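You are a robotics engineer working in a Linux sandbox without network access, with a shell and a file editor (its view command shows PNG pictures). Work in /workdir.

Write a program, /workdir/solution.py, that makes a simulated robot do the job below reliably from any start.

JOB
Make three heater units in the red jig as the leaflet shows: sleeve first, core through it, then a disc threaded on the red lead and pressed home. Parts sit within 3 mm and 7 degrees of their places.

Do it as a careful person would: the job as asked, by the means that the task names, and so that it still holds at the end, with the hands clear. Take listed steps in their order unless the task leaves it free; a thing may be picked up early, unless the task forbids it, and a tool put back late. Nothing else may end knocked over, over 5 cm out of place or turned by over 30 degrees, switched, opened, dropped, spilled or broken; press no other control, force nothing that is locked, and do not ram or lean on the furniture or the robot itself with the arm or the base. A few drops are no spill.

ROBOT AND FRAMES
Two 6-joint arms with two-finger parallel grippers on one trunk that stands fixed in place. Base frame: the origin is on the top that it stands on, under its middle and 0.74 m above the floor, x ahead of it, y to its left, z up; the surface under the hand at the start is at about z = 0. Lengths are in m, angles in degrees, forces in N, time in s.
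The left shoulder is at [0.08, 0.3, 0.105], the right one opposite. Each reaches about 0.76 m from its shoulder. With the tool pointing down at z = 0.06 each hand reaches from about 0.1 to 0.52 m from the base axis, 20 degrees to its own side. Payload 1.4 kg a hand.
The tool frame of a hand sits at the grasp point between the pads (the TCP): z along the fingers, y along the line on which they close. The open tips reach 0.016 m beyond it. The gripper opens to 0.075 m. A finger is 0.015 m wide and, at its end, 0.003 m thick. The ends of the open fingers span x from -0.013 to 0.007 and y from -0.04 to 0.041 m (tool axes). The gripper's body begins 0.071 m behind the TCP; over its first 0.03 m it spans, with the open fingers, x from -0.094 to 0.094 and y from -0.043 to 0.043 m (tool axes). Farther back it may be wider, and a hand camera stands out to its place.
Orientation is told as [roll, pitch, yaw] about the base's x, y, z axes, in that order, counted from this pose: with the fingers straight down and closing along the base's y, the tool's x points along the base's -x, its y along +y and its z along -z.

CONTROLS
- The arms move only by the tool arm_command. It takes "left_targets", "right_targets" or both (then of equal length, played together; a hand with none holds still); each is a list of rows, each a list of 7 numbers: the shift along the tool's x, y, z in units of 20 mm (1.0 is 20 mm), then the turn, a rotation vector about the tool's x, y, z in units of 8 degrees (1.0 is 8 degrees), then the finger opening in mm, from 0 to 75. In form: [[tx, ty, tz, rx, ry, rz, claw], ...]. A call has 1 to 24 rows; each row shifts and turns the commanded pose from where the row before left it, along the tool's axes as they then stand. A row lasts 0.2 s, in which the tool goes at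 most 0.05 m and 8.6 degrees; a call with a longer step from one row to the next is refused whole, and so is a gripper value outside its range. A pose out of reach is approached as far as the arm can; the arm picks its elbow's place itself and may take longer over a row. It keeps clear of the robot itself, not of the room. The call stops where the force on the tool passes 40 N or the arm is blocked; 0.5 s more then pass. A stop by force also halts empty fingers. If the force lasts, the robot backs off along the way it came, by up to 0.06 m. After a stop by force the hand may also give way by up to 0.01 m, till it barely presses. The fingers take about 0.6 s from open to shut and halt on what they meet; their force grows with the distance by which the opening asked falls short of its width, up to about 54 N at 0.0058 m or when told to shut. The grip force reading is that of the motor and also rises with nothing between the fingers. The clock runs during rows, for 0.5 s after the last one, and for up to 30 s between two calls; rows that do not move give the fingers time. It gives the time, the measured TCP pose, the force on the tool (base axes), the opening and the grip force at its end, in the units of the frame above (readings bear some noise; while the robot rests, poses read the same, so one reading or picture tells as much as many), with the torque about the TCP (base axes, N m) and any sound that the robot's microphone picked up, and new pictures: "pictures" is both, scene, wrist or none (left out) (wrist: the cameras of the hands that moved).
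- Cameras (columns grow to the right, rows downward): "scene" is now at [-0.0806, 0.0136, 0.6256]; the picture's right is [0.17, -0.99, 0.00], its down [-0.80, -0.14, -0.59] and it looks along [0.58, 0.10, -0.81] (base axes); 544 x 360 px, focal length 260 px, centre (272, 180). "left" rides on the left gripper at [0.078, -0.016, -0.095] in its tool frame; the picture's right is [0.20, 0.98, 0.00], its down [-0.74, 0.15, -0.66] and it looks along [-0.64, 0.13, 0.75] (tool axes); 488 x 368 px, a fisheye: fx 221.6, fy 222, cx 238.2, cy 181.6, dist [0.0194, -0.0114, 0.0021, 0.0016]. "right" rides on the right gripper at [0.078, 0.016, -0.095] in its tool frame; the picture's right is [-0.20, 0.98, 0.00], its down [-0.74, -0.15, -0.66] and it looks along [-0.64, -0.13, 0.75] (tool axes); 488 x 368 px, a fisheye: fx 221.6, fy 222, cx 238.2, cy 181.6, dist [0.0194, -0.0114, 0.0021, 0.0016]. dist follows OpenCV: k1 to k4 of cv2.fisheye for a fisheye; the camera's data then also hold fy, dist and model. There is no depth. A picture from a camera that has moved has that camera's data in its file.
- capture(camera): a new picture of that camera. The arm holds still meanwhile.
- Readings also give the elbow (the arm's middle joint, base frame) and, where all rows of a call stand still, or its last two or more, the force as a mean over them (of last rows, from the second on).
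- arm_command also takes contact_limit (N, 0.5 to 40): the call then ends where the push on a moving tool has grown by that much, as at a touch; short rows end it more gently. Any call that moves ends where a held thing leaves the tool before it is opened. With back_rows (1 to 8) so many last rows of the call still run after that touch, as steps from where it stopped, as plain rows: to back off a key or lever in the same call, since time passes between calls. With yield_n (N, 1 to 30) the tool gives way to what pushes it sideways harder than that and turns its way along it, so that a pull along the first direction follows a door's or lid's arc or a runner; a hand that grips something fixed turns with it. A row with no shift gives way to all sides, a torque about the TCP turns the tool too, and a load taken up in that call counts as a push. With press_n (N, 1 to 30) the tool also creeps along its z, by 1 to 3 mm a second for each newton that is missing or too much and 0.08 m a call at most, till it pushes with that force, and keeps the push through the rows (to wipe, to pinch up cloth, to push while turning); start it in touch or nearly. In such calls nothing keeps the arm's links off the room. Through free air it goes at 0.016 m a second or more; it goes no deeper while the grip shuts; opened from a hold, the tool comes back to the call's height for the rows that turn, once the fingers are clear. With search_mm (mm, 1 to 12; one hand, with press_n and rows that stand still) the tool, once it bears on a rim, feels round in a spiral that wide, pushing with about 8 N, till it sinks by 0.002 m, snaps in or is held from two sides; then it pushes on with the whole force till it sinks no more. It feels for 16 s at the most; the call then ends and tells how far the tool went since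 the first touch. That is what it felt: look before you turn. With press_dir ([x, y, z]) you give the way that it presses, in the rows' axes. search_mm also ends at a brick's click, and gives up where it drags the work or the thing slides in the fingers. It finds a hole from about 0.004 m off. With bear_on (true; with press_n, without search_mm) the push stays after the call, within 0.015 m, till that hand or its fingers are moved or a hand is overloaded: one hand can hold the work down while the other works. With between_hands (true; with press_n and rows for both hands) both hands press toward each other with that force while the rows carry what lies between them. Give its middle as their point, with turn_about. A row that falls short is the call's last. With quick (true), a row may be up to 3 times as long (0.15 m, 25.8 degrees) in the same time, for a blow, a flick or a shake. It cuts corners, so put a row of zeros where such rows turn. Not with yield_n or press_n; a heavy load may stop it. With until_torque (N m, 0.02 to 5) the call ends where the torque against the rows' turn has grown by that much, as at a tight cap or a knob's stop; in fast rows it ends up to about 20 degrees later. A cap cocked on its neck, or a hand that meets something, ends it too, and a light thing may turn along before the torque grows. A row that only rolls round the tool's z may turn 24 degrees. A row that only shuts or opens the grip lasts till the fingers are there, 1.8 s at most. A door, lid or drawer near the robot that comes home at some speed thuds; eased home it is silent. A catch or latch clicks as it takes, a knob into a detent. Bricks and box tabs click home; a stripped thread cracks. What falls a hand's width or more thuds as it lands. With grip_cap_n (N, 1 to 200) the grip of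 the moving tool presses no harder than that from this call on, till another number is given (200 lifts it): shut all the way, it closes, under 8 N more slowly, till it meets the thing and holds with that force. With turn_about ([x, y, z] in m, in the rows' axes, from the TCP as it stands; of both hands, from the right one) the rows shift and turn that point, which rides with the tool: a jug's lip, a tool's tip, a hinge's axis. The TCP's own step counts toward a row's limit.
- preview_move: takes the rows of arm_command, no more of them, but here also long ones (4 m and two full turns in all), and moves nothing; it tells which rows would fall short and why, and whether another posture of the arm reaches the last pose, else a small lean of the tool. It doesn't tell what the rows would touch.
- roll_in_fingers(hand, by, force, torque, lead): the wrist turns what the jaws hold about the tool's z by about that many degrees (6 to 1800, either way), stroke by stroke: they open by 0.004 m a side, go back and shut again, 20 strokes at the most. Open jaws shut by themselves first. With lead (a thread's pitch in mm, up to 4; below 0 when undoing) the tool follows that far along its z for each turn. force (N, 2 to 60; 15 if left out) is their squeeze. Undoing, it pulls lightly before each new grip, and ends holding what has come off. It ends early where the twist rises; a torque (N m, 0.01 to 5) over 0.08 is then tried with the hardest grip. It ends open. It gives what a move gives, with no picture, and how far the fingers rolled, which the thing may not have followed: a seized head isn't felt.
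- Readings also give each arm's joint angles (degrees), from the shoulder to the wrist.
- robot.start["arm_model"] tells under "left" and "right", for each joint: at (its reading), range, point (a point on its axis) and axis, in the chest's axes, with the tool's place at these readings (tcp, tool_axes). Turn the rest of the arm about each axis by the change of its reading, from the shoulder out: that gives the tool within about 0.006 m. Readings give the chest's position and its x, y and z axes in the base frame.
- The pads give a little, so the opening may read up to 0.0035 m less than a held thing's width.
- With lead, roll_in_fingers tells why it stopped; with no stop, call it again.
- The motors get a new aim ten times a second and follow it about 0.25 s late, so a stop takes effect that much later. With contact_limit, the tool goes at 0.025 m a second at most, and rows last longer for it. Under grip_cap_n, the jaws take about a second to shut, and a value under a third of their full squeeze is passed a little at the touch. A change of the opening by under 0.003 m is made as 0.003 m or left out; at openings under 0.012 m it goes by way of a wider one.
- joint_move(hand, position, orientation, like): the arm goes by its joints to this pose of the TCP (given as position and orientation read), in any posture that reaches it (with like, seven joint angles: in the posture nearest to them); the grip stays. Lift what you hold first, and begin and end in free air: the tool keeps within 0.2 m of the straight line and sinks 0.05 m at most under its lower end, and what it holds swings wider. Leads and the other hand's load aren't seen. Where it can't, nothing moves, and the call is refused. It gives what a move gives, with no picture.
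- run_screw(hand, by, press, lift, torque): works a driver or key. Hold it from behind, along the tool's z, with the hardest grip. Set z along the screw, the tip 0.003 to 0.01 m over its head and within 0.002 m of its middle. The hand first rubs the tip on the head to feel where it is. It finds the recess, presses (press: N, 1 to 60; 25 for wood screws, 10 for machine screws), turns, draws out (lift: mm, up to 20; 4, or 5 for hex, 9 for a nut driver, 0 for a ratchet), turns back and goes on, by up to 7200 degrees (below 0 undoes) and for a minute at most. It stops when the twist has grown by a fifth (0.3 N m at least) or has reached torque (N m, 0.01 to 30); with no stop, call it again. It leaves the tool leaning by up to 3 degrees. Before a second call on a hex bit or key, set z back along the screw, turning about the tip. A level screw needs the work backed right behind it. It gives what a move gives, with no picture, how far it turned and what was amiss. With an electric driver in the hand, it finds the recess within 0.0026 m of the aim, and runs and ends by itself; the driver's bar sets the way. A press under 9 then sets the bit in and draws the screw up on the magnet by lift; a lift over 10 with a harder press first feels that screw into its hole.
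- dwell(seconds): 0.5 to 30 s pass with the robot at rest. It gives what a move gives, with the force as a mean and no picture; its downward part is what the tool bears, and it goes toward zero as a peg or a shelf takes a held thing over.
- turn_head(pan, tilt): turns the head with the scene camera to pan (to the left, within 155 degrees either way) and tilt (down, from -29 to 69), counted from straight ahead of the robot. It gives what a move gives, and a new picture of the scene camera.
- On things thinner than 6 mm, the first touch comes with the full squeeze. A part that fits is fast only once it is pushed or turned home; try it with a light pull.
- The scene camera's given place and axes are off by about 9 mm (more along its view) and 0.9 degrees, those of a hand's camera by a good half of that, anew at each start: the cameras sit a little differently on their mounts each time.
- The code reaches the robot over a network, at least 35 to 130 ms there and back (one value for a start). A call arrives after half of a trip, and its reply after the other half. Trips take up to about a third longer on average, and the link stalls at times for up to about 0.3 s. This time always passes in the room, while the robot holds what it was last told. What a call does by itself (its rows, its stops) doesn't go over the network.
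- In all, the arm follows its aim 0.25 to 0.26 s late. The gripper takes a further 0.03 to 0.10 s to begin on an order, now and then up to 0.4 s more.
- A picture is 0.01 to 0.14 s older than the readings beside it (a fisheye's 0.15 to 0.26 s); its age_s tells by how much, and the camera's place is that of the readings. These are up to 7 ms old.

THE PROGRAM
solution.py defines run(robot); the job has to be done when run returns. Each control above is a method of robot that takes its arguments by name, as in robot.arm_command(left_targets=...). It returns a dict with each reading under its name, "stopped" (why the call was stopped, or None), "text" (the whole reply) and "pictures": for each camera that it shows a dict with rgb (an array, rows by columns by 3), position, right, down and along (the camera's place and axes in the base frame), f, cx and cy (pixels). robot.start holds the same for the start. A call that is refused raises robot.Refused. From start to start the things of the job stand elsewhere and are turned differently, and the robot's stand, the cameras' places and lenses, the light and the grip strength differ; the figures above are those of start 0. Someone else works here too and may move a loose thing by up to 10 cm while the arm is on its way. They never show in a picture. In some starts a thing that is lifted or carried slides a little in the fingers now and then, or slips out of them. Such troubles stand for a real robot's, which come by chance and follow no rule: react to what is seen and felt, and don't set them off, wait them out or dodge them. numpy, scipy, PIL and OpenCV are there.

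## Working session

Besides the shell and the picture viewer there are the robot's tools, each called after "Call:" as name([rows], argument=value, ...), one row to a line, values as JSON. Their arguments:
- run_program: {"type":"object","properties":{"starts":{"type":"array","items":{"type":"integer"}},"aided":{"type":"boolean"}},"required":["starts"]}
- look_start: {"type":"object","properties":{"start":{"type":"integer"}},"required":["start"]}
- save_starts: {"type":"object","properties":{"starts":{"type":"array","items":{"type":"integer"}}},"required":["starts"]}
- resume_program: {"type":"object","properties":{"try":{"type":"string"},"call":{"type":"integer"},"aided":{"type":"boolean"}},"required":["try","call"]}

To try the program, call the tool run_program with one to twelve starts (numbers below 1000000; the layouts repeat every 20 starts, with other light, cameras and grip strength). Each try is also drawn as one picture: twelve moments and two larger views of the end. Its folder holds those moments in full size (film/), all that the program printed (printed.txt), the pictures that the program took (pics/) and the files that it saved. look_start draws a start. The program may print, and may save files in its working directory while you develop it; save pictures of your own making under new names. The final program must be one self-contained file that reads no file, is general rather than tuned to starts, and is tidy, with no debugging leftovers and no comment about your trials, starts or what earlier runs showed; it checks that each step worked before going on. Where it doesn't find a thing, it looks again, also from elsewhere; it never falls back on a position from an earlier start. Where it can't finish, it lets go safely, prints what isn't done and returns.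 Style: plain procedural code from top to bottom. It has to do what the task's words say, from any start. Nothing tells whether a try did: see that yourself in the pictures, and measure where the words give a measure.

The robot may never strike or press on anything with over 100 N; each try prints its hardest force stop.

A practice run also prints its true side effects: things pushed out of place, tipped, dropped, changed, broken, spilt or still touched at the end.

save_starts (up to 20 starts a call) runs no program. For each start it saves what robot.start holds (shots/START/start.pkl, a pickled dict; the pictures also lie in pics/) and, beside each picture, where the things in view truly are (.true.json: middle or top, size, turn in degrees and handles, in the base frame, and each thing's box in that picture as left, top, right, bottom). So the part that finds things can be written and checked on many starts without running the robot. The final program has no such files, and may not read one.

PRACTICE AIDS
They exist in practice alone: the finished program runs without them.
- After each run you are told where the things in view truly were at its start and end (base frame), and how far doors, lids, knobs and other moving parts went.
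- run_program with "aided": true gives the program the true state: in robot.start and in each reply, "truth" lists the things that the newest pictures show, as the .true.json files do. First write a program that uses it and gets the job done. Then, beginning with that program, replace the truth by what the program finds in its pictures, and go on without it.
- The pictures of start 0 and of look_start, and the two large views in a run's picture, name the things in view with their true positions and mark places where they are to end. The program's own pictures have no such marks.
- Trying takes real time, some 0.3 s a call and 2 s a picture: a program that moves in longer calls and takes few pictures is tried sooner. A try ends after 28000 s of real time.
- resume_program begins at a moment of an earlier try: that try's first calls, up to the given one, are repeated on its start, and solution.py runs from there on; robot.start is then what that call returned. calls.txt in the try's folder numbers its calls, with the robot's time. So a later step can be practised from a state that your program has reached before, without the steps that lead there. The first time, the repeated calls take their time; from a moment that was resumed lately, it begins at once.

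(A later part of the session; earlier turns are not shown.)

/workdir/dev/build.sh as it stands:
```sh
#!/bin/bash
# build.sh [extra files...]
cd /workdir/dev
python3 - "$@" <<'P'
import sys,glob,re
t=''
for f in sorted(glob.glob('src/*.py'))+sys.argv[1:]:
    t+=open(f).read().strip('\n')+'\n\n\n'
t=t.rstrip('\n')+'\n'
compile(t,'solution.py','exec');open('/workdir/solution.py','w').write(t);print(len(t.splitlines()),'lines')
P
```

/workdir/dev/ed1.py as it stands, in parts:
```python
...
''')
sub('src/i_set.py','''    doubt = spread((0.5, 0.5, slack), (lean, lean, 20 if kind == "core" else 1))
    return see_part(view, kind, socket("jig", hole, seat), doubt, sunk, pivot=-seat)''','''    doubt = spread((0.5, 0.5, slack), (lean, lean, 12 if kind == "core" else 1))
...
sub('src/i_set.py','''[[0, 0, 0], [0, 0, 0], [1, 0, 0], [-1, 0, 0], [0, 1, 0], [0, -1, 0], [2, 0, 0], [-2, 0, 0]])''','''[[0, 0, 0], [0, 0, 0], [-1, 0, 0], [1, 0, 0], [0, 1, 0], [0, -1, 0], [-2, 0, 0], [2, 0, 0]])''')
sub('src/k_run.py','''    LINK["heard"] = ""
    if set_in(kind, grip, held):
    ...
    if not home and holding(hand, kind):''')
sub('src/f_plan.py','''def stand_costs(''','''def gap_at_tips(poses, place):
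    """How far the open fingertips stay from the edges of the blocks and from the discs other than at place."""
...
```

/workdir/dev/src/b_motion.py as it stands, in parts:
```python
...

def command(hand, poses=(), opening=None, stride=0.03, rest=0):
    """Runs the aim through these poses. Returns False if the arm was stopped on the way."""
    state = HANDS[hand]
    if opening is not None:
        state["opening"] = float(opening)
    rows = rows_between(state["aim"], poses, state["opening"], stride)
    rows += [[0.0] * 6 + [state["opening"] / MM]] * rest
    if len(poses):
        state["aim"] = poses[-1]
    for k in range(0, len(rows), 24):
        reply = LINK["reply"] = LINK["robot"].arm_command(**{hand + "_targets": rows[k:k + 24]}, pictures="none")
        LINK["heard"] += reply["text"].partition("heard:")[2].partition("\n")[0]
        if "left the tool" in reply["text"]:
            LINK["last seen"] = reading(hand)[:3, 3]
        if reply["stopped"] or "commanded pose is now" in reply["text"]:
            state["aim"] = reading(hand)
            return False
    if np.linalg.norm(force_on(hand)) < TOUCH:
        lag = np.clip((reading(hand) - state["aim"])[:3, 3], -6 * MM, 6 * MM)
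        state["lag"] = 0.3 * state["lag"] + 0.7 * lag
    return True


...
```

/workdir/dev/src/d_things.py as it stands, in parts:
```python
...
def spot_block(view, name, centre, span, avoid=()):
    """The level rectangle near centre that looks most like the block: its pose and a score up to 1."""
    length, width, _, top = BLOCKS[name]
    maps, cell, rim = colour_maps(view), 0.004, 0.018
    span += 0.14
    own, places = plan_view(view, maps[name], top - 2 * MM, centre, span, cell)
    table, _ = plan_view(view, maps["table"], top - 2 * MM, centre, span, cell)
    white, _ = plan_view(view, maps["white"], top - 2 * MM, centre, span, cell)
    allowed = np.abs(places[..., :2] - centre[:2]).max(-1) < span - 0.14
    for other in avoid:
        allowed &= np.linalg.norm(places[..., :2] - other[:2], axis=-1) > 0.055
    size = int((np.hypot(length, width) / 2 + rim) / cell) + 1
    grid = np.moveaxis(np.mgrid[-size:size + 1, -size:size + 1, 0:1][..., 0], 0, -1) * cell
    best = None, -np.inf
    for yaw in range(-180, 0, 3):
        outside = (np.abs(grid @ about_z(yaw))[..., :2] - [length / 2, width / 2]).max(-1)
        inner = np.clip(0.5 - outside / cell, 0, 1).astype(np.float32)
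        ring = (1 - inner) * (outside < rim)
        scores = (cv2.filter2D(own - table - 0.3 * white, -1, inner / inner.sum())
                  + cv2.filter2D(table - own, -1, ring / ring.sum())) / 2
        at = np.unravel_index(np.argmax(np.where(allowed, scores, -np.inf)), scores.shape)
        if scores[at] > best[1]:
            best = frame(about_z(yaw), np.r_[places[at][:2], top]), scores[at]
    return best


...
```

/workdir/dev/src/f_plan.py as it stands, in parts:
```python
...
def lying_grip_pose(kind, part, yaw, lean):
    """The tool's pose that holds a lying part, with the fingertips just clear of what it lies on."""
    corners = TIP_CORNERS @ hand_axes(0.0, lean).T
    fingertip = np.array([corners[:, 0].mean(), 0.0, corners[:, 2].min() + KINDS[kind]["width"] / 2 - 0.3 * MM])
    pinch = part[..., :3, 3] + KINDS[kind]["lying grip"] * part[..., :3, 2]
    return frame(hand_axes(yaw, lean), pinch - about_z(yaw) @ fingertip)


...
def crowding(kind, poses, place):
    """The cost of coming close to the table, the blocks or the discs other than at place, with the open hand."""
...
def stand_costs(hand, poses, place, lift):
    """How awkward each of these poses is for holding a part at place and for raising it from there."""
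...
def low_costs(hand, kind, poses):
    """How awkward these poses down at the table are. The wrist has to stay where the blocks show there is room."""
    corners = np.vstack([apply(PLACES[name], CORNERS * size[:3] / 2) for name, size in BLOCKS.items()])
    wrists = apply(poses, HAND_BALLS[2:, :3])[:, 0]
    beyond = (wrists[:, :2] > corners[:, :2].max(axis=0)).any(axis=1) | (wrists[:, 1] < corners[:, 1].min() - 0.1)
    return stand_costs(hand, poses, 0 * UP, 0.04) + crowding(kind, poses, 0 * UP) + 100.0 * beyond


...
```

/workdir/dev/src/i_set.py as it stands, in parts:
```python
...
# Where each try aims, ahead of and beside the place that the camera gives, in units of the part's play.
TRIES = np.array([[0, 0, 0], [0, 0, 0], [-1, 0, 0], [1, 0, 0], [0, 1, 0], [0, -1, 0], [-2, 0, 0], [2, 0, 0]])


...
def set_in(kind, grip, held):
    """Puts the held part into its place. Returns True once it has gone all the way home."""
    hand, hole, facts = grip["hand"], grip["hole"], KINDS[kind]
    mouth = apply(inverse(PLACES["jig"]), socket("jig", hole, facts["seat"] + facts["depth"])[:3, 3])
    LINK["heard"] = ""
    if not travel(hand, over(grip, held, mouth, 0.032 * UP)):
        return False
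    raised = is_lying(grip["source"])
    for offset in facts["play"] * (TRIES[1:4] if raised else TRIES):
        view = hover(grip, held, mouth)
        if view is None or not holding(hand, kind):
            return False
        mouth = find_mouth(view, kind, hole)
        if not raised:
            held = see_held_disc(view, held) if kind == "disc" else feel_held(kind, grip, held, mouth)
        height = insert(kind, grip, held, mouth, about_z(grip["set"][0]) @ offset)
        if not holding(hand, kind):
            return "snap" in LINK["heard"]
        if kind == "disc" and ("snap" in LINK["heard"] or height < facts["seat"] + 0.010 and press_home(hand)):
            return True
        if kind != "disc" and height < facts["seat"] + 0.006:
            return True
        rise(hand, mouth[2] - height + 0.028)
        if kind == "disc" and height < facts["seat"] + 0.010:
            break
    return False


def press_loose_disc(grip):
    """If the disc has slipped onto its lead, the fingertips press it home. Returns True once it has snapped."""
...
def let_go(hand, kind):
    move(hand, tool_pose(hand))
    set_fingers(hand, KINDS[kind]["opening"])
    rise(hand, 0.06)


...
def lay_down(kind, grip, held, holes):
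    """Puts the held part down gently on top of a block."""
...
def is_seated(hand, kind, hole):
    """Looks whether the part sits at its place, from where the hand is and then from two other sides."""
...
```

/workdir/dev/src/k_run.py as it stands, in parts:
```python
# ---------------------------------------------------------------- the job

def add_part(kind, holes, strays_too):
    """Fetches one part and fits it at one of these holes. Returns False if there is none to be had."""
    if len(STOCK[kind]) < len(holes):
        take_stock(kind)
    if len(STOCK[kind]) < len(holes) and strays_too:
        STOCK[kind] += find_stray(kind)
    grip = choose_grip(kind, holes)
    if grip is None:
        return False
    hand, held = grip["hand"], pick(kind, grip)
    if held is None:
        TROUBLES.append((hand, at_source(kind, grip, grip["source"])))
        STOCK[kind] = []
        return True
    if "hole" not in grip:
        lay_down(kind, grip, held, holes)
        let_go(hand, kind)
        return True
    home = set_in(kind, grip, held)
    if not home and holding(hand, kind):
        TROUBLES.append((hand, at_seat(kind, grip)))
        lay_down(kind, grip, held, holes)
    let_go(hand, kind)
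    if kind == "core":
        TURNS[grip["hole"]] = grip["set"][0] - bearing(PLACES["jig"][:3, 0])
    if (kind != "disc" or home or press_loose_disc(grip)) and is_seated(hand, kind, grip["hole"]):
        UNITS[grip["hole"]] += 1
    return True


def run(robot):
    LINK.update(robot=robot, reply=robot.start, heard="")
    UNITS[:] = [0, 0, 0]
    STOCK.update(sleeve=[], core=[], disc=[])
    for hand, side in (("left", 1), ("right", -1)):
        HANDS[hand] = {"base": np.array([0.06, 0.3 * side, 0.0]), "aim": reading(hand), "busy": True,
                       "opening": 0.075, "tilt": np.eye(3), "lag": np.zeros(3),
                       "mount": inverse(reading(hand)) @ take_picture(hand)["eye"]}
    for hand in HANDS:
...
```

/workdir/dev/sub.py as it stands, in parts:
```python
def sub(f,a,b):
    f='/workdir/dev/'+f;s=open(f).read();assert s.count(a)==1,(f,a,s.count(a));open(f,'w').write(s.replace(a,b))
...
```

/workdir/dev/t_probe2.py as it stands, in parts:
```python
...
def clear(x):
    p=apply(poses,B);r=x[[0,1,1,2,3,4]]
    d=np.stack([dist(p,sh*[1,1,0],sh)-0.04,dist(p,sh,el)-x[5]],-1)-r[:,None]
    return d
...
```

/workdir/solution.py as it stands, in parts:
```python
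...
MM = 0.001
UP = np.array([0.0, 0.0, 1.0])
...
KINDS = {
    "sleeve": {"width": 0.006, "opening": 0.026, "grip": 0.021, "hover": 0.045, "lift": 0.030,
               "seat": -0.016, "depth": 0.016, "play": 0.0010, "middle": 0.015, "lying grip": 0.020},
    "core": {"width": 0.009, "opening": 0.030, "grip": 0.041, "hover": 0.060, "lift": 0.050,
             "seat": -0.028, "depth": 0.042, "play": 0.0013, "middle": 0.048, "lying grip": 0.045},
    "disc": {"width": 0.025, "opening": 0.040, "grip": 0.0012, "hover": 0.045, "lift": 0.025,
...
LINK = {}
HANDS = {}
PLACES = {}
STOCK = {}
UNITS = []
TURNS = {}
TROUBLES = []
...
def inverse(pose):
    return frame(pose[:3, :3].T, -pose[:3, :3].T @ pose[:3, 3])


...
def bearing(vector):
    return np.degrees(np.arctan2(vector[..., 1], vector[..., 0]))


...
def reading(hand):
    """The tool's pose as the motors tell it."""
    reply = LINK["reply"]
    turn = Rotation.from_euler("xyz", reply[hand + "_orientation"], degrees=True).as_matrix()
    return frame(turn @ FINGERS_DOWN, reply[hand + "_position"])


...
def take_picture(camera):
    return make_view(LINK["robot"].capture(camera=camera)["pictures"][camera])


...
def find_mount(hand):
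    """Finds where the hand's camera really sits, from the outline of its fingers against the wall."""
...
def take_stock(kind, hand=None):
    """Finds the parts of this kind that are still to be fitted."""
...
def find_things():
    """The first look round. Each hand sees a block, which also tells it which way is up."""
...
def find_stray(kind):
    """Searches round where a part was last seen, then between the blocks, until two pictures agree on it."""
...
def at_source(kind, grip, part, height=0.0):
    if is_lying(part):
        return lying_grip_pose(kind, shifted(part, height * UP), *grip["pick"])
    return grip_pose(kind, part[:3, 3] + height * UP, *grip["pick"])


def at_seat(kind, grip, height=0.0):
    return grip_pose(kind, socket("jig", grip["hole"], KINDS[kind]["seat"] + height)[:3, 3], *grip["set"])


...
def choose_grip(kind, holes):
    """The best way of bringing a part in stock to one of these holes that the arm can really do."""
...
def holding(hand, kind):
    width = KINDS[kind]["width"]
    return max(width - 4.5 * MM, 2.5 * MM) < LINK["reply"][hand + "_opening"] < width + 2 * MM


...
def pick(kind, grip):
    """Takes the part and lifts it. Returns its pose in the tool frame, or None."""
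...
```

```bash
cd /workdir/dev; python3 - <<'P'
from sub import *
f='src/f_plan.py'
sub(f,'''    return stand_costs(hand, poses, 0 * UP, 0.04) + crowding(kind, poses, 0 * UP) + 100.0 * beyond''',
'''    at_other_arm = np.linalg.norm((wrists - HANDS[hand]["base"] * [1, -1, 1])[:, :2], axis=1) < 0.23
    return stand_costs(hand, poses, 0 * UP, 0.04) + crowding(kind, poses, 0 * UP) + 100.0 * (beyond | at_other_arm)''')
sub(f,'''KINDS[kind]["width"] / 2 - 0.3 * MM])''','''KINDS[kind]["width"] / 2 - 0.8 * MM])''')
f='src/i_set.py'
sub(f,'''TRIES = np.array([[0, 0, 0], [0, 0, 0], [-1, 0, 0], [1, 0, 0], [0, 1, 0], [0, -1, 0], [-2, 0, 0], [2, 0, 0]])
''','''# A part that was swung upright sits a little forward in the fingers.
TRIES = np.array([[0, 0, 0], [0, 0, 0], [-1, 0, 0], [1, 0, 0], [0, 1, 0], [0, -1, 0], [-2, 0, 0], [2, 0, 0]])
TRIES_RAISED = np.array([[-0.7, 0, 0], [-1.7, 0, 0], [0.4, 0, 0]])
''')
sub(f,'(TRIES[1:4] if raised else TRIES)','(TRIES_RAISED if raised else TRIES)')
open('src/k_run.py','w').write('''# ---------------------------------------------------------------- the job

def add_part(kind, holes, setbacks):
    """Fetches one part and fits it at one of these holes. Returns False if there is none to be had."""
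    if len(STOCK[kind]) < len(holes):
        take_stock(kind)
    if len(STOCK[kind]) < (len(holes) if setbacks else 1) and setbacks < 9:
        STOCK[kind] += find_stray(kind)
    grip = choose_grip(kind, holes)
    if grip is None:
        return False
    hand, held = grip["hand"], pick(kind, grip)
    if held is None:
        TROUBLES.append((hand, at_source(kind, grip, grip["source"])))
        STOCK[kind] = []
        return True
    if "hole" not in grip:
        lay_down(kind, grip, held, holes)
        let_go(hand, kind)
        return True
    home = set_in(kind, grip, held)
    if not home and holding(hand, kind):
        TROUBLES.append((hand, at_seat(kind, grip)))
        lay_down(kind, grip, held, holes)
    let_go(hand, kind)
    if kind == "core":
        TURNS[grip["hole"]] = grip["set"][0] - bearing(PLACES["jig"][:3, 0])
    if (kind != "disc" or home or press_loose_disc(grip)) and is_seated(hand, kind, grip["hole"]):
        UNITS[grip["hole"]] += 1
    return True


def make_units():
    for hand in HANDS:
        if not find_mount(hand):
            print(f"The {hand} camera doesn't make out its fingers; its given place has to do.")
    if not find_things():
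        print("The jig, the holders or the tray can't be found.")
        return
    for count, kind in enumerate(KINDS):
        for attempt in range(14):
            holes = [hole for hole in range(3) if UNITS[hole] == count]
            if not holes or not add_part(kind, holes, setbacks=attempt - UNITS.count(count + 1)):
                break
    use(None)


def run(robot):
    for record in (PLACES, TURNS, TROUBLES):
        record.clear()
    LINK.update(robot=robot, reply=robot.start, heard="")
    UNITS[:] = [0, 0, 0]
    STOCK.update(sleeve=[], core=[], disc=[])
    for hand, side in (("left", 1), ("right", -1)):
        HANDS[hand] = {"base": np.array([0.06, 0.3 * side, 0.0]), "aim": reading(hand), "busy": True,
                       "opening": 0.075, "tilt": np.eye(3), "lag": np.zeros(3),
                       "mount": inverse(reading(hand)) @ take_picture(hand)["eye"]}
    try:
        make_units()
    except robot.Refused as refusal:
        print("The robot refused to go on:", refusal)
    for hole, count in enumerate(UNITS):
        print(f"Unit {hole + 1} " + ("is done." if count == 3 else f"lacks: {', '.join(list(KINDS)[count:])}."))
''')
P
./build.sh; awk 'length>120{print FILENAME": "FNR": "length}' src/*.py
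python3 - <<'P'
import ast,re,collections
t=open('/workdir/solution.py').read();m=ast.parse(t)
names=[n.name for n in m.body if isinstance(n,ast.FunctionDef)]
for n in m.body:
    if isinstance(n,ast.Assign):
        for x in ast.walk(n.targets[0]):
            if isinstance(x,ast.Name): names.append(x.id)
use=collections.Counter(x.id for x in ast.walk(m) if isinstance(x,ast.Name) and isinstance(x.ctx,ast.Load))
print('unused',[n for n in names if not use[n]],'dups',[n for n,c in collections.Counter(names).items() if c>1])
import builtins
for f in m.body:
    if isinstance(f,ast.FunctionDef):
        st={x.id for x in ast.walk(f) if isinstance(x,ast.Name) and isinstance(x.ctx,ast.Store)}|{a.arg for x in ast.walk(f) if isinstance(x,ast.arguments) for a in x.args}|{x.name for x in ast.walk(f) if isinstance(x,(ast.FunctionDef,ast.ExceptHandler)) and x is not f}
        ld={x.id for x in ast.walk(f) if isinstance(x,ast.Name) and isinstance(x.ctx,ast.Load)}
        u=st-ld-{'_'};sh=st&set(names);un=ld-st-set(names)-set(dir(builtins))-{'np','cv2','itertools','ndimage','Rotation','linear_sum_assignment'}
        if u or sh or un: print(f.name,'unused',u,'shadows',sh,'undefined',un)
P
python3 t_lying.py 016_start5 017_start0 016_start6 017_start11 2>&1 | tail -5
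```

```text
1599 lines
unused ['run'] dups []
command unused set() shadows {'rest'} undefined set()
spot_block unused set() shadows {'outside'} undefined set()
block_shape unused {'view'} shadows set() undefined set()
core_shape unused {'view'} shadows set() undefined set()
disc_shape unused {'view'} shadows set() undefined set()
end_shape unused {'view'} shadows set() undefined set()
                                ~~~~~~^^^
  File "/workdir/dev/off.py", line 27, in view
    p=s.D['pics'][n];v=make_view(dict(p,rgb=cv2.imread(s.files[s.D['caps'][n]])[:,:,::-1].copy()));v['eye']=p['eye'];v.pop('maps',0)
                                                       ~~~~~~~^^^^^^^^^^^^^^^^
IndexError: list index out of range
```

```bash
cd /workdir/dev; sed -i 's/R=Run(r);n=max(R.D\[.pics.\]);R.view(n)/R=Run(r);n=max(R.D["pics"]);PLACES.update(R.D["pics"][n]["places"])/' t_lying.py
sed -i 's/stride=0.03, rest=0/stride=0.03, pause=0/; s/\] \* rest$/] * pause/; s/rest=\([0-9]\))/pause=\1)/' src/b_motion.py; grep -n "rest\b\|pause" src/b_motion.py; grep -n "rest=" src/*.py x_slip.py debug.py
python3 - <<'P'
from sub import *
f='src/d_things.py'
sub(f,'        outside = (np.abs(grid','        beyond = (np.abs(grid')
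sub(f,'0.5 - outside / cell','0.5 - beyond / cell')
sub(f,'(outside < rim)','(beyond < rim)')
P
python3 t_lying.py 016_start5 017_start0 016_start6 017_start11 016_start3 017_start8 2>&1 | tail -6; ./build.sh debug.py; cp -r src src_023
```

```text
79:def command(hand, poses=(), opening=None, stride=0.03, pause=0):
85:    rows += [[0.0] * 6 + [state["opening"] / MM]] * pause
113:    nearest = min(np.linalg.norm((top - base)[:2]) for top in tops)
118:        least = min(0.22, nearest + 0.3 * t * (1 - t))
139:        if command(hand, poses, opening, pause=1):
157:    command(hand, opening=opening, pause=4)
169:        if force_on(hand)[2] > limit and command(hand, pause=3) and force_on(hand)[2] > limit - 0.5:
start5 | l27>s Rr13, l24>s Rr5, r20>s Rr4 | l42>s sl21, l27>s Rr15, l28>c Rl5 0.1s
start0 | r30>s Rr3, l26>j Rr11, r26>s Rr2 | l27>s Rr3, r25>s Rr3, - 0.1s
start6 | l21>j Rl4, l76>s Rr3, l38>j Rr12 | r21>s Rr3, r23>s Rr3, r21>s Rr3 0.1s
start11 | l21>s Rr5, r63>s Rr3, l20>s Rl3 | r21>s Rl9, l21>s Rr4, r20>s Rl3 0.1s
start3 | r26>s Rr6, l25>s Rr4, l32>c Rr4 | l27>c sl20, l20>s Rr5, l33>c Rl3 0.1s
start8 | l28>s Rr6, R5, l21>s Rl3 | l21>s Rl10, l95>s Rr10, r41>s Rr5 0.1s
1717 lines
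```

Call:
run_program(starts=[143,265,389,415,538,640,761,887,912,1014,1136,1259], aided=true)

```text
start 143: the program ran to its end; ended at 760 s after 745 calls; force stops 0; side effects: none; picture: runs/023_start143/film.png
truly, at the start (base frame, m): large core middle [0.375, 0.111, 0.047], turned -122.0 degrees; large core middle [0.351, 0.065, 0.047], turned -113.0 degrees; large core middle [0.331, 0.017, 0.047], turned -104.0 degrees; large disc middle [0.236, 0.41, 0.008], turned -117.0 degrees; large disc middle [0.244, 0.34, 0.008], turned -117.0 degrees; large disc middle [0.314, 0.359, 0.008], turned -117.0 degrees; shallow disc tray middle [0.263, 0.365, 0.008], turned -115.0 degrees; leaflet middle [0.531, 0.153, 0.133], turned -89.0 degrees; small carton middle [0.557, -0.22, 0.04], turned -93.0 degrees; core holder middle [0.352, 0.064, 0.013], turned -115.0 degrees; small carton middle [0.547, 0.6, 0.05], turned -86.0 degrees; sleeve holder middle [0.098, -0.108, 0.008], turned -86.0 degrees
truly, at the end (base frame, m): large sleeve middle [0.177, 0.125, 0.031], turned 45.0 degrees; large core middle [0.176, 0.126, 0.046], turned -91.0 degrees; large sleeve middle [0.177, 0.235, 0.031], turned -63.0 degrees; large core middle [0.177, 0.179, 0.047], turned -90.0 degrees; large sleeve middle [0.177, 0.18, 0.031], turned 45.0 degrees; large core middle [0.177, 0.236, 0.046], turned -70.0 degrees; large disc middle [0.177, 0.178, 0.061], turned -166.0 degrees; large disc middle [0.176, 0.237, 0.061], turned -87.0 degrees; large disc middle [0.175, 0.127, 0.061], turned -127.0 degrees; shallow disc tray middle [0.263, 0.365, 0.008], turned -115.0 degrees; small carton middle [0.557, -0.22, 0.04], turned -93.0 degrees; yellow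 tray middle [0.127, -0.735, 0.013], turned -90.0 degrees; sleeve holder middle [0.099, -0.11, 0.008], turned -86.0 degrees; small carton middle [0.547, 0.6, 0.05], turned -86.0 degrees
Unit 1 is done.
Unit 2 is done.
Unit 3 is done.
calls 699 time 760.4 cpu 38

start 265: the program ran to its end; ended at 609 s after 635 calls; force stops 0; side effects: none; picture: runs/023_start265/film.png
truly, at the start (base frame, m): large core middle [0.365, 0.132, 0.047], turned -107.0 degrees; large core middle [0.354, 0.081, 0.047], turned -98.0 degrees; large core middle [0.347, 0.029, 0.047], turned -89.0 degrees; leaflet middle [0.52, 0.219, 0.133], turned -89.0 degrees; small carton middle [0.557, -0.17, 0.04], turned -93.0 degrees; core holder middle [0.355, 0.08, 0.013], turned -100.0 degrees; shallow disc tray middle [0.102, 0.504, 0.008], turned -91.0 degrees; small carton middle [0.547, 0.65, 0.05], turned -86.0 degrees; sleeve holder middle [0.103, 0.012, 0.008], turned -102.0 degrees
truly, at the end (base frame, m): large disc middle [0.057, 0.451, 0.008], turned -96.0 degrees; shallow disc tray middle [0.102, 0.504, 0.008], turned -91.0 degrees; yellow tray middle [0.127, -0.685, 0.013], turned -90.0 degrees; small carton middle [0.557, -0.17, 0.04], turned -93.0 degrees; small carton middle [0.547, 0.65, 0.05], turned -86.0 degrees; packet middle [0.177, -0.835, 0.015], turned -76.0 degrees
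Unit 1 is done.
Unit 2 is done.
Unit 3 lacks: disc.
calls 567 time 609.4 cpu 38

start 389: the program ran to its end; ended at 578 s after 607 calls; force stops 0; side effects: none; picture: runs/023_start389/film.png
truly, at the start (base frame, m): large core middle [0.419, 0.019, 0.047], turned -101.0 degrees; large core middle [0.413, -0.032, 0.047], turned -92.0 degrees; large core middle [0.411, -0.084, 0.047], turned -83.0 degrees; large disc middle [0.2, 0.373, 0.008], turned -73.0 degrees; large disc middle [0.255, 0.329, 0.008], turned -73.0 degrees; large disc middle [0.292, 0.39, 0.008], turned -73.0 degrees; shallow disc tray middle [0.252, 0.359, 0.008], turned -71.0 degrees; leaflet middle [0.651, 0.209, 0.133], turned -89.0 degrees; core holder middle [0.414, -0.033, 0.013], turned -94.0 degrees; small carton middle [0.707, -0.22, 0.04], turned -93.0 degrees; sleeve holder middle [0.21, -0.051, 0.008], turned -120.0 degrees; small carton middle [0.697, 0.6, 0.05], turned -86.0 degrees
truly, at the end (base frame, m): large sleeve middle [0.327, 0.18, 0.031], turned -90.0 degrees; large core middle [0.326, 0.124, 0.046], turned -91.0 degrees; large sleeve middle [0.327, 0.125, 0.031], turned -90.0 degrees; large core middle [0.328, 0.235, 0.047], turned -90.0 degrees; large sleeve middle [0.327, 0.235, 0.031], turned -90.0 degrees; large core middle [0.328, 0.181, 0.047], turned -90.0 degrees; large disc middle [0.325, 0.123, 0.061], turned -171.0 degrees; large disc middle [0.328, 0.236, 0.061], turned -112.0 degrees; large disc middle [0.329, 0.181, 0.061], turned -92.0 degrees; shallow disc tray middle [0.252, 0.359, 0.008], turned -71.0 degrees; yellow tray middle [0.277, -0.735, 0.013], turned -90.0 degrees; sleeve holder middle [0.21, -0.05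, 0.008], turned -120.0 degrees; core holder middle [0.414, -0.033, 0.013], turned -94.0 degrees
Unit 1 is done.
Unit 2 is done.
Unit 3 is done.
calls 561 time 577.7 cpu 36

start 415: the program ran to its end; ended at 885 s after 926 calls; force stops 0; side effects: none; picture: runs/023_start415/film.png
truly, at the start (base frame, m): large core middle [0.255, 0.12, 0.047], turned -101.0 degrees; large core middle [0.249, 0.069, 0.047], turned -92.0 degrees; large core middle [0.247, 0.017, 0.047], turned -83.0 degrees; leaflet middle [0.482, 0.179, 0.133], turned -99.0 degrees; small carton middle [0.557, -0.17, 0.04], turned -93.0 degrees; core holder middle [0.25, 0.068, 0.013], turned -94.0 degrees; shallow disc tray middle [0.171, 0.529, 0.008], turned -64.0 degrees; small carton middle [0.547, 0.65, 0.05], turned -86.0 degrees; sleeve holder middle [0.107, -0.012, 0.008], turned -104.0 degrees
truly, at the end (base frame, m): large sleeve middle [0.177, 0.175, 0.031], turned -88.0 degrees; large core middle [0.176, 0.175, 0.047], turned -91.0 degrees; large sleeve middle [0.177, 0.23, 0.031], turned -180.0 degrees; large core middle [0.179, 0.286, 0.046], turned 10.0 degrees; large sleeve middle [0.177, 0.285, 0.031], turned -125.0 degrees; large core middle [0.176, 0.231, 0.046], turned 0.0 degrees; large disc middle [0.179, 0.286, 0.061], turned -113.0 degrees; large disc middle [0.175, 0.175, 0.061], turned -124.0 degrees; large disc middle [0.175, 0.232, 0.061], turned -114.0 degrees; shallow disc tray middle [0.171, 0.529, 0.008], turned -64.0 degrees; yellow tray middle [0.127, -0.685, 0.013], turned -90.0 degrees; small carton middle [0.557, -0.17, 0.04], turned -93.0 degrees; small carton middle [0.547, 0.65, 0.05], turned -86.0 degrees; packet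 middle [0.177, -0.835, 0.015], turned -76.0 degrees
Unit 1 is done.
Unit 2 is done.
Unit 3 is done.
calls 875 time 885.3 cpu 43

start 538: the program ran to its end; ended at 628 s after 680 calls; force stops 0; side effects: none; picture: runs/023_start538/film.png
truly, at the start (base frame, m): large core middle [0.52, -0.024, 0.047], turned -123.0 degrees; large core middle [0.496, -0.069, 0.047], turned -114.0 degrees; large core middle [0.475, -0.117, 0.047], turned -105.0 degrees; large disc middle [0.209, 0.463, 0.008], turned -75.0 degrees; large disc middle [0.263, 0.417, 0.008], turned -75.0 degrees; shallow disc tray middle [0.26, 0.448, 0.008], turned -73.0 degrees; core holder middle [0.496, -0.07, 0.013], turned -116.0 degrees; small carton middle [0.707, -0.22, 0.04], turned -93.0 degrees; sleeve holder middle [0.213, -0.01, 0.008], turned -118.0 degrees
truly, at the end (base frame, m): large sleeve middle [0.327, 0.235, 0.031], turned -79.0 degrees; large core middle [0.326, 0.181, 0.046], turned -91.0 degrees; large sleeve middle [0.327, 0.18, 0.031], turned -90.0 degrees; large core middle [0.328, 0.124, 0.047], turned -90.0 degrees; large sleeve middle [0.327, 0.125, 0.031], turned -90.0 degrees; large core middle [0.328, 0.235, 0.047], turned -91.0 degrees; large disc middle [0.329, 0.124, 0.061], turned -96.0 degrees; large disc middle [0.325, 0.182, 0.061], turned -106.0 degrees; large disc middle [0.329, 0.235, 0.061], turned -116.0 degrees; shallow disc tray middle [0.26, 0.448, 0.008], turned -73.0 degrees; yellow tray middle [0.277, -0.735, 0.013], turned -90.0 degrees; leaflet middle [0.635, 0.268, 0.133], turned -81.0 degrees
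Unit 1 is done.
Unit 2 is done.
Unit 3 is done.
calls 634 time 628.3 cpu 40

start 640: the program ran to its end; ended at 618 s after 664 calls; force stops 0; side effects: none; picture: runs/023_start640/film.png
truly, at the start (base frame, m): large sleeve middle [0.334, -0.19, 0.019], turned -123.0 degrees; large core middle [0.476, -0.094, 0.047], turned -120.0 degrees; large sleeve middle [0.306, -0.234, 0.019], turned -123.0 degrees; large core middle [0.454, -0.141, 0.047], turned -111.0 degrees; large sleeve middle [0.278, -0.278, 0.019], turned -123.0 degrees; large core middle [0.435, -0.189, 0.047], turned -102.0 degrees; large disc middle [0.296, 0.24, 0.008], turned -66.0 degrees; large disc middle [0.356, 0.204, 0.008], turned -66.0 degrees; large disc middle [0.385, 0.27, 0.008], turned -66.0 degrees; shallow disc tray middle [0.348, 0.234, 0.008], turned -64.0 degrees; sleeve holder middle [0.306, -0.234, 0.008], turned -123.0 degrees; core holder middle [0.455, -0.142, 0.013], turned -113.0 degrees; small carton middle [0.697, 0.4, 0.05], turned -86.0 degrees; leaflet middle [0.64, -0.07, 0.133], turned -95.0 degrees; small carton middle [0.707, -0.42, 0.04], turned -93.0 degrees
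truly, at the end (base frame, m): large sleeve middle [0.327, -0.02, 0.031], turned -90.0 degrees; large core middle [0.326, -0.076, 0.046], turned -80.0 degrees; large sleeve middle [0.327, 0.035, 0.031], turned -90.0 degrees; large core middle [0.328, -0.019, 0.046], turned 180.0 degrees; large sleeve middle [0.327, -0.075, 0.031], turned -90.0 degrees; large core middle [0.328, 0.034, 0.046], turned -90.0 degrees; large disc middle [0.329, -0.018, 0.061], turned -55.0 degrees; large disc middle [0.329, 0.033, 0.061], turned -55.0 degrees; large disc middle [0.325, -0.076, 0.061], turned -116.0 degrees; sleeve holder middle [0.306, -0.234, 0.008], turned -123.0 degrees; shallow disc tray middle [0.348, 0.234, 0.008], turned -64.0 degrees; core holder middle [0.455, -0.142, 0.013], turned -113.0 degrees; small carton middle [0.697, 0.4, 0.05], turned -86.0 degrees; small carton middle [0.707, -0.42, 0.04], turned -93.0 degrees
Unit 1 is done.
Unit 2 is done.
Unit 3 is done.
calls 618 time 617.6 cpu 37

start 761: the program ran to its end; ended at 627 s after 665 calls; force stops 0; side effects: none; picture: runs/023_start761/film.png
truly, at the start (base frame, m): large core middle [0.49, -0.063, 0.047], turned -87.0 degrees; large core middle [0.497, -0.114, 0.047], turned -78.0 degrees; large core middle [0.508, -0.165, 0.047], turned -69.0 degrees; large disc middle [0.28, 0.314, 0.008], turned -72.0 degrees; large disc middle [0.335, 0.271, 0.008], turned -72.0 degrees; large disc middle [0.371, 0.333, 0.008], turned -72.0 degrees; shallow disc tray middle [0.331, 0.301, 0.008], turned -70.0 degrees; core holder middle [0.498, -0.115, 0.013], turned -80.0 degrees; sleeve holder middle [0.2, -0.155, 0.008], turned -87.0 degrees; leaflet middle [0.662,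 0.119, 0.133], turned -87.0 degrees; small carton middle [0.707, -0.32, 0.04], turned -93.0 degrees; small carton middle [0.697, 0.5, 0.05], turned -86.0 degrees
truly, at the end (base frame, m): large sleeve middle [0.327, 0.025, 0.031], turned -105.0 degrees; large core middle [0.328, 0.025, 0.047], turned -80.0 degrees; large sleeve middle [0.327, 0.135, 0.031], turned -83.0 degrees; large core middle [0.326, 0.135, 0.046], turned -80.0 degrees; large sleeve middle [0.327, 0.08, 0.031], turned -72.0 degrees; large core middle [0.328, 0.081, 0.046], turned -76.0 degrees; large disc middle [0.325, 0.135, 0.061], turned -93.0 degrees; large disc middle [0.329, 0.025, 0.061], turned -65.0 degrees; large disc middle [0.329, 0.081, 0.061], turned -78.0 degrees; shallow disc tray middle [0.332, 0.301, 0.008], turned -70.0 degrees; sleeve holder middle [0.201, -0.155, 0.008], turned -87.0 degrees; core holder middle [0.498, -0.115, 0.013], turned -80.0 degrees; small carton middle [0.697, 0.5, 0.05], turned -86.0 degrees; yellow tray middle [0.277, -0.835, 0.013], turned -90.0 degrees; small carton middle [0.707, -0.32, 0.04], turned -93.0 degrees
Unit 1 is done.
Unit 2 is done.
Unit 3 is done.
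calls 618 time 627.0 cpu 38

start 887: the program ran to its end; ended at 621 s after 610 calls; force stops 0; side effects: none; picture: runs/023_start887/film.png
truly, at the start (base frame, m): large core middle [0.434, -0.112, 0.047], turned -109.0 degrees; large core middle [0.422, -0.162, 0.047], turned -100.0 degrees; large core middle [0.413, -0.213, 0.047], turned -91.0 degrees; large disc middle [0.277, 0.333, 0.008], turned -110.0 degrees; large disc middle [0.295, 0.265, 0.008], turned -110.0 degrees; large disc middle [0.361, 0.293, 0.008], turned -110.0 degrees; shallow disc tray middle [0.309, 0.292, 0.008], turned -108.0 degrees; core holder middle [0.423, -0.163, 0.013], turned -102.0 degrees; sleeve holder middle [0.238, -0.17, 0.008], turned -108.0 degrees; leaflet middle [0.616, 0.148, 0.133], turned -91.0 degrees; small carton middle [0.707, -0.32, 0.04], turned -93.0 degrees; small carton middle [0.697, 0.5, 0.05], turned -86.0 degrees
truly, at the end (base frame, m): large sleeve middle [0.327, 0.135, 0.031], turned -79.0 degrees; large core middle [0.325, 0.024, 0.046], turned -78.0 degrees; large sleeve middle [0.327, 0.08, 0.031], turned -80.0 degrees; large core middle [0.328, 0.135, 0.047], turned -80.0 degrees; large sleeve middle [0.327, 0.025, 0.031], turned -76.0 degrees; large core middle [0.326, 0.08, 0.046], turned -80.0 degrees; large disc middle [0.325, 0.024, 0.061], turned -121.0 degrees; large disc middle [0.329, 0.136, 0.061], turned -110.0 degrees; large disc middle [0.325, 0.081, 0.061], turned -108.0 degrees; shallow disc tray middle [0.31, 0.292, 0.008], turned -108.0 degrees; sleeve holder middle [0.238, -0.17, 0.008], turned -108.0 degrees; core holder middle [0.423, -0.163, 0.013], turned -102.0 degrees; yellow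 tray middle [0.277, -0.835, 0.013], turned -90.0 degrees; small carton middle [0.697, 0.5, 0.05], turned -86.0 degrees; leaflet middle [0.616, 0.148, 0.133], turned -91.0 degrees
Unit 1 is done.
Unit 2 is done.
Unit 3 is done.
calls 562 time 621.0 cpu 35

start 912: the program ran to its end; ended at 579 s after 617 calls; force stops 0; side effects: none; picture: runs/023_start912/film.png
truly, at the start (base frame, m): large core middle [0.414, -0.241, 0.047], turned -109.0 degrees; large sleeve middle [0.252, -0.217, 0.019], turned -66.0 degrees; large core middle [0.402, -0.291, 0.047], turned -100.0 degrees; large sleeve middle [0.273, -0.264, 0.019], turned -66.0 degrees; large core middle [0.393, -0.342, 0.047], turned -91.0 degrees; large disc middle [0.313, 0.25, 0.008], turned -114.0 degrees; large disc middle [0.326, 0.181, 0.008], turned -114.0 degrees; large disc middle [0.394, 0.204, 0.008], turned -114.0 degrees; core holder middle [0.403, -0.292, 0.013], turned -102.0 degrees; shallow disc tray middle [0.343, 0.207, 0.008], turned -112.0 degrees; sleeve holder middle [0.252, -0.217, 0.008], turned -66.0 degrees; small carton middle [0.697, 0.4, 0.05], turned -86.0 degrees; small carton middle [0.707, -0.42, 0.04], turned -93.0 degrees; leaflet middle [0.643, 0.013, 0.133], turned -97.0 degrees
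truly, at the end (base frame, m): large sleeve middle [0.327, 0.035, 0.031], turned -75.0 degrees; large core middle [0.326, 0.036, 0.047], turned -88.0 degrees; large sleeve middle [0.327, -0.02, 0.031], turned -45.0 degrees; large core middle [0.328, -0.074, 0.047], turned -90.0 degrees; large sleeve middle [0.327, -0.075, 0.031], turned -75.0 degrees; large core middle [0.327, -0.019, 0.046], turned -90.0 degrees; large disc middle [0.328, -0.074, 0.061], turned -105.0 degrees; large disc middle [0.326, 0.037, 0.061], turned -113.0 degrees; large disc middle [0.327, -0.018, 0.061], turned -93.0 degrees; core holder middle [0.403, -0.292, 0.013], turned -102.0 degrees; sleeve holder middle [0.253, -0.217, 0.008], turned -66.0 degrees; shallow disc tray middle [0.343, 0.207, 0.008], turned -112.0 degrees; small carton middle [0.697, 0.4, 0.05], turned -86.0 degrees; small carton middle [0.707, -0.42, 0.04], turned -93.0 degrees
Unit 1 is done.
Unit 2 is done.
Unit 3 is done.
calls 571 time 578.5 cpu 35

start 1014: the program ran to its end; ended at 636 s after 666 calls; force stops 0; side effects: none; picture: runs/023_start1014/film.png
truly, at the start (base frame, m): large core middle [0.481, 0.032, 0.047], turned -128.0 degrees; large core middle [0.452, -0.011, 0.047], turned -119.0 degrees; large core middle [0.427, -0.057, 0.047], turned -110.0 degrees; large disc middle [0.349, 0.473, 0.008], turned -75.0 degrees; large disc middle [0.402, 0.427, 0.008], turned -75.0 degrees; large disc middle [0.441, 0.487, 0.008], turned -75.0 degrees; shallow disc tray middle [0.4, 0.457, 0.008], turned -73.0 degrees; leaflet middle [0.656, 0.209, 0.133], turned -92.0 degrees; core holder middle [0.453, -0.012, 0.013], turned -121.0 degrees; small carton middle [0.707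, -0.22, 0.04], turned -93.0 degrees; sleeve holder middle [0.23, -0.006, 0.008], turned -108.0 degrees; small carton middle [0.697, 0.6, 0.05], turned -86.0 degrees
truly, at the end (base frame, m): large sleeve middle [0.327, 0.235, 0.031], turned -94.0 degrees; large core middle [0.328, 0.235, 0.047], turned -99.0 degrees; large sleeve middle [0.327, 0.18, 0.031], turned -103.0 degrees; large core middle [0.328, 0.126, 0.047], turned -83.0 degrees; large sleeve middle [0.327, 0.125, 0.031], turned -83.0 degrees; large core middle [0.326, 0.181, 0.047], turned -101.0 degrees; large disc middle [0.325, 0.181, 0.061], turned -94.0 degrees; large disc middle [0.328, 0.126, 0.061], turned -93.0 degrees; large disc middle [0.329, 0.235, 0.061], turned -113.0 degrees; shallow disc tray middle [0.399, 0.457, 0.008], turned -73.0 degrees; yellow tray middle [0.277, -0.735, 0.013], turned -90.0 degrees
Unit 1 is done.
Unit 2 is done.
Unit 3 is done.
calls 620 time 635.6 cpu 39

start 1136: the program ran to its end; ended at 675 s after 688 calls; force stops 0; side effects: none; picture: runs/023_start1136/film.png
truly, at the start (base frame, m): large core middle [0.485, -0.107, 0.047], turned -74.0 degrees; large core middle [0.504, -0.156, 0.047], turned -65.0 degrees; large core middle [0.525, -0.203, 0.047], turned -56.0 degrees; large disc middle [0.35, 0.308, 0.008], turned -83.0 degrees; large disc middle [0.397, 0.256, 0.008], turned -83.0 degrees; large disc middle [0.443, 0.31, 0.008], turned -83.0 degrees; shallow disc tray middle [0.398, 0.286, 0.008], turned -81.0 degrees; core holder middle [0.505, -0.156, 0.013], turned -67.0 degrees; sleeve holder middle [0.208, -0.115, 0.008], turned -95.0 degrees; small carton middle [0.707, -0.32, 0.04], turned -93.0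 degrees; leaflet middle [0.676, 0.08, 0.133], turned -90.0 degrees; small carton middle [0.697, 0.5, 0.05], turned -86.0 degrees
truly, at the end (base frame, m): large sleeve middle [0.327, 0.135, 0.031], turned -79.0 degrees; large core middle [0.326, 0.027, 0.046], turned -82.0 degrees; large sleeve middle [0.327, 0.08, 0.031], turned -81.0 degrees; large core middle [0.329, 0.135, 0.046], turned -79.0 degrees; large sleeve middle [0.327, 0.025, 0.031], turned -81.0 degrees; large core middle [0.326, 0.081, 0.046], turned -80.0 degrees; large disc middle [0.329, 0.135, 0.061], turned -102.0 degrees; large disc middle [0.326, 0.027, 0.061], turned -74.0 degrees; large disc middle [0.325, 0.082, 0.061], turned -74.0 degrees; shallow disc tray middle [0.398, 0.286, 0.008], turned -81.0 degrees; sleeve holder middle [0.208, -0.115, 0.008], turned -96.0 degrees; core holder middle [0.505, -0.156, 0.013], turned -67.0 degrees; yellow tray middle [0.277, -0.835, 0.013], turned -90.0 degrees; small carton middle [0.697, 0.5, 0.05], turned -86.0 degrees; small carton middle [0.707, -0.32, 0.04], turned -93.0 degrees
Unit 1 is done.
Unit 2 is done.
Unit 3 is done.
calls 636 time 675.0 cpu 38

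start 1259: the program ran to its end; ended at 694 s after 711 calls; force stops 0; side effects: none; picture: runs/023_start1259/film.png
truly, at the start (base frame, m): large core middle [0.405, -0.002, 0.047], turned -107.0 degrees; large core middle [0.394, -0.053, 0.047], turned -98.0 degrees; large core middle [0.386, -0.104, 0.047], turned -89.0 degrees; large disc middle [0.259, 0.302, 0.008], turned -72.0 degrees; large disc middle [0.315, 0.259, 0.008], turned -72.0 degrees; large disc middle [0.35, 0.321, 0.008], turned -72.0 degrees; shallow disc tray middle [0.31, 0.289, 0.008], turned -70.0 degrees; sleeve holder middle [0.231, -0.174, 0.008], turned -99.0 degrees; leaflet middle [0.643, 0.168, 0.133], turned -90.0 degrees; core holder middle [0.395, -0.054, 0.013], turned -100.0 degrees; small carton middle [0.707, -0.32, 0.04], turned -93.0 degrees; small carton middle [0.697, 0.5, 0.05], turned -86.0 degrees
truly, at the end (base frame, m): large sleeve middle [0.327, 0.08, 0.031], turned -83.0 degrees; large core middle [0.327, 0.027, 0.046], turned -82.0 degrees; large sleeve middle [0.327, 0.135, 0.031], turned -91.0 degrees; large core middle [0.326, 0.135, 0.047], turned -90.0 degrees; large sleeve middle [0.327, 0.025, 0.031], turned -37.0 degrees; large core middle [0.326, 0.081, 0.046], turned -81.0 degrees; large disc middle [0.327, 0.027, 0.061], turned -93.0 degrees; large disc middle [0.325, 0.135, 0.061], turned -73.0 degrees; large disc middle [0.326, 0.082, 0.061], turned -73.0 degrees; shallow disc tray middle [0.31, 0.289, 0.008], turned -70.0 degrees; sleeve holder middle [0.231, -0.176, 0.008], turned -99.0 degrees; core holder middle [0.395, -0.054, 0.013], turned -100.0 degrees; small carton middle [0.697, 0.5, 0.05], turned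 -86.0 degrees; yellow tray middle [0.277, -0.835, 0.013], turned -90.0 degrees; leaflet middle [0.643, 0.168, 0.133], turned -90.0 degrees; small carton middle [0.707, -0.32, 0.04], turned -93.0 degrees
Unit 1 is done.
Unit 2 is done.
Unit 3 is done.
calls 656 time 693.5 cpu 40
```

```bash
cd /workdir/dev; wc -l src/*.py; cat sm2.sh; ./sm2.sh 023_start265 480 570 | head -80
```

```text
  148 src/a_head.py
  178 src/b_motion.py
  183 src/c_vision.py
  129 src/d_things.py
  209 src/e_parts.py
  181 src/f_plan.py
  177 src/g_survey.py
  125 src/h_pick.py
  195 src/i_set.py
   63 src/k_run.py
 1588 total
#!/bin/bash
# sm2.sh RUN a b : events between these calls
awk -v a=$2 -v b=$3 '$1>=a && $1<=b' /workdir/runs/$1/log.txt | grep -E "HOLD|INSERT|!!|PREVIEW|DROP|STRAYS|REFIND|> (lay_down|press_loose)|Error|< (pick|set_in|is_seated|press_home|survey|press_loose_disc) (False|None)|< choose_grip" | grep -v "None *stops so far" | sed 's/source:<[^>]*>//; s/^ *\([0-9]*\) *[0-9.]* */\1 /; s/  */ /g; s/offset \[0. 0. 0.\] //; s/\(\.[0-9]\)[0-9]* /\1 /g; s/choose_grip/grip/; s/\[ /[/g; s/> lay_down.*/LAY/' | cut -c1-${W:-120} | head -${N:-45}
494 !! arm_command None heard: snap
496 INSERT disc above seat 1.3 set [39.7 10] miss [0.7 -1.03] F [-0.1 0.6 9.4] true [178. 284.] z57 tilt 1
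500 < grip {cost:1.1 hand:left pick:[60 15] hole:1 set:[-0.0 15]}
530 HOLD disc d [0.7 0.1 -0.17] [-0.1 -1.5 -0. ] true [175. 229.] z113 tilt 1
552 !! arm_command None heard: snap
554 INSERT disc above seat 0.8 set [-0.0 15] miss [0.0 1.34] F [-0.5 0.7 11.1] true [178. 229.] z56 tilt 1
558 < grip {cost:0.6 hand:left pick:[99.9 20] hole:2 set:[0.0 20]}
566 PREVIEW left hand would fall short: row 15, 16 (row 15: the arm would meet the robot's body; short by 0.0 m and 0.0 
566 PREVIEW left hand would fall short: row 15, 16 (row 15: the arm would meet the robot's body; short by 0.0 m and 0.0 
566 PREVIEW left hand would fall short: row 15, 16 (row 15: the arm would meet the robot's body; short by 0.0 m and 0.0 
566 PREVIEW left hand would fall short: row 15, 16 (row 15: the arm would meet the robot's body; short by 0.0 m and 0.0 
566 PREVIEW left hand would fall short: row 15, 16 (row 15: the arm would meet the robot's body; short by 0.0 m and 0.0 
566 PREVIEW left hand would fall short: row 15, 16 (row 15: the arm would meet the robot's body; short by 0.0 m and 2.0 
566 PREVIEW left hand would fall short: row 15, 16 (row 15: the arm would meet the robot's body; short by 0.0 m and 0.0 
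566 PREVIEW left hand would fall short: row 15, 16 (row 15: the arm would meet the robot's body; short by 0.0 m and 0.0 
```

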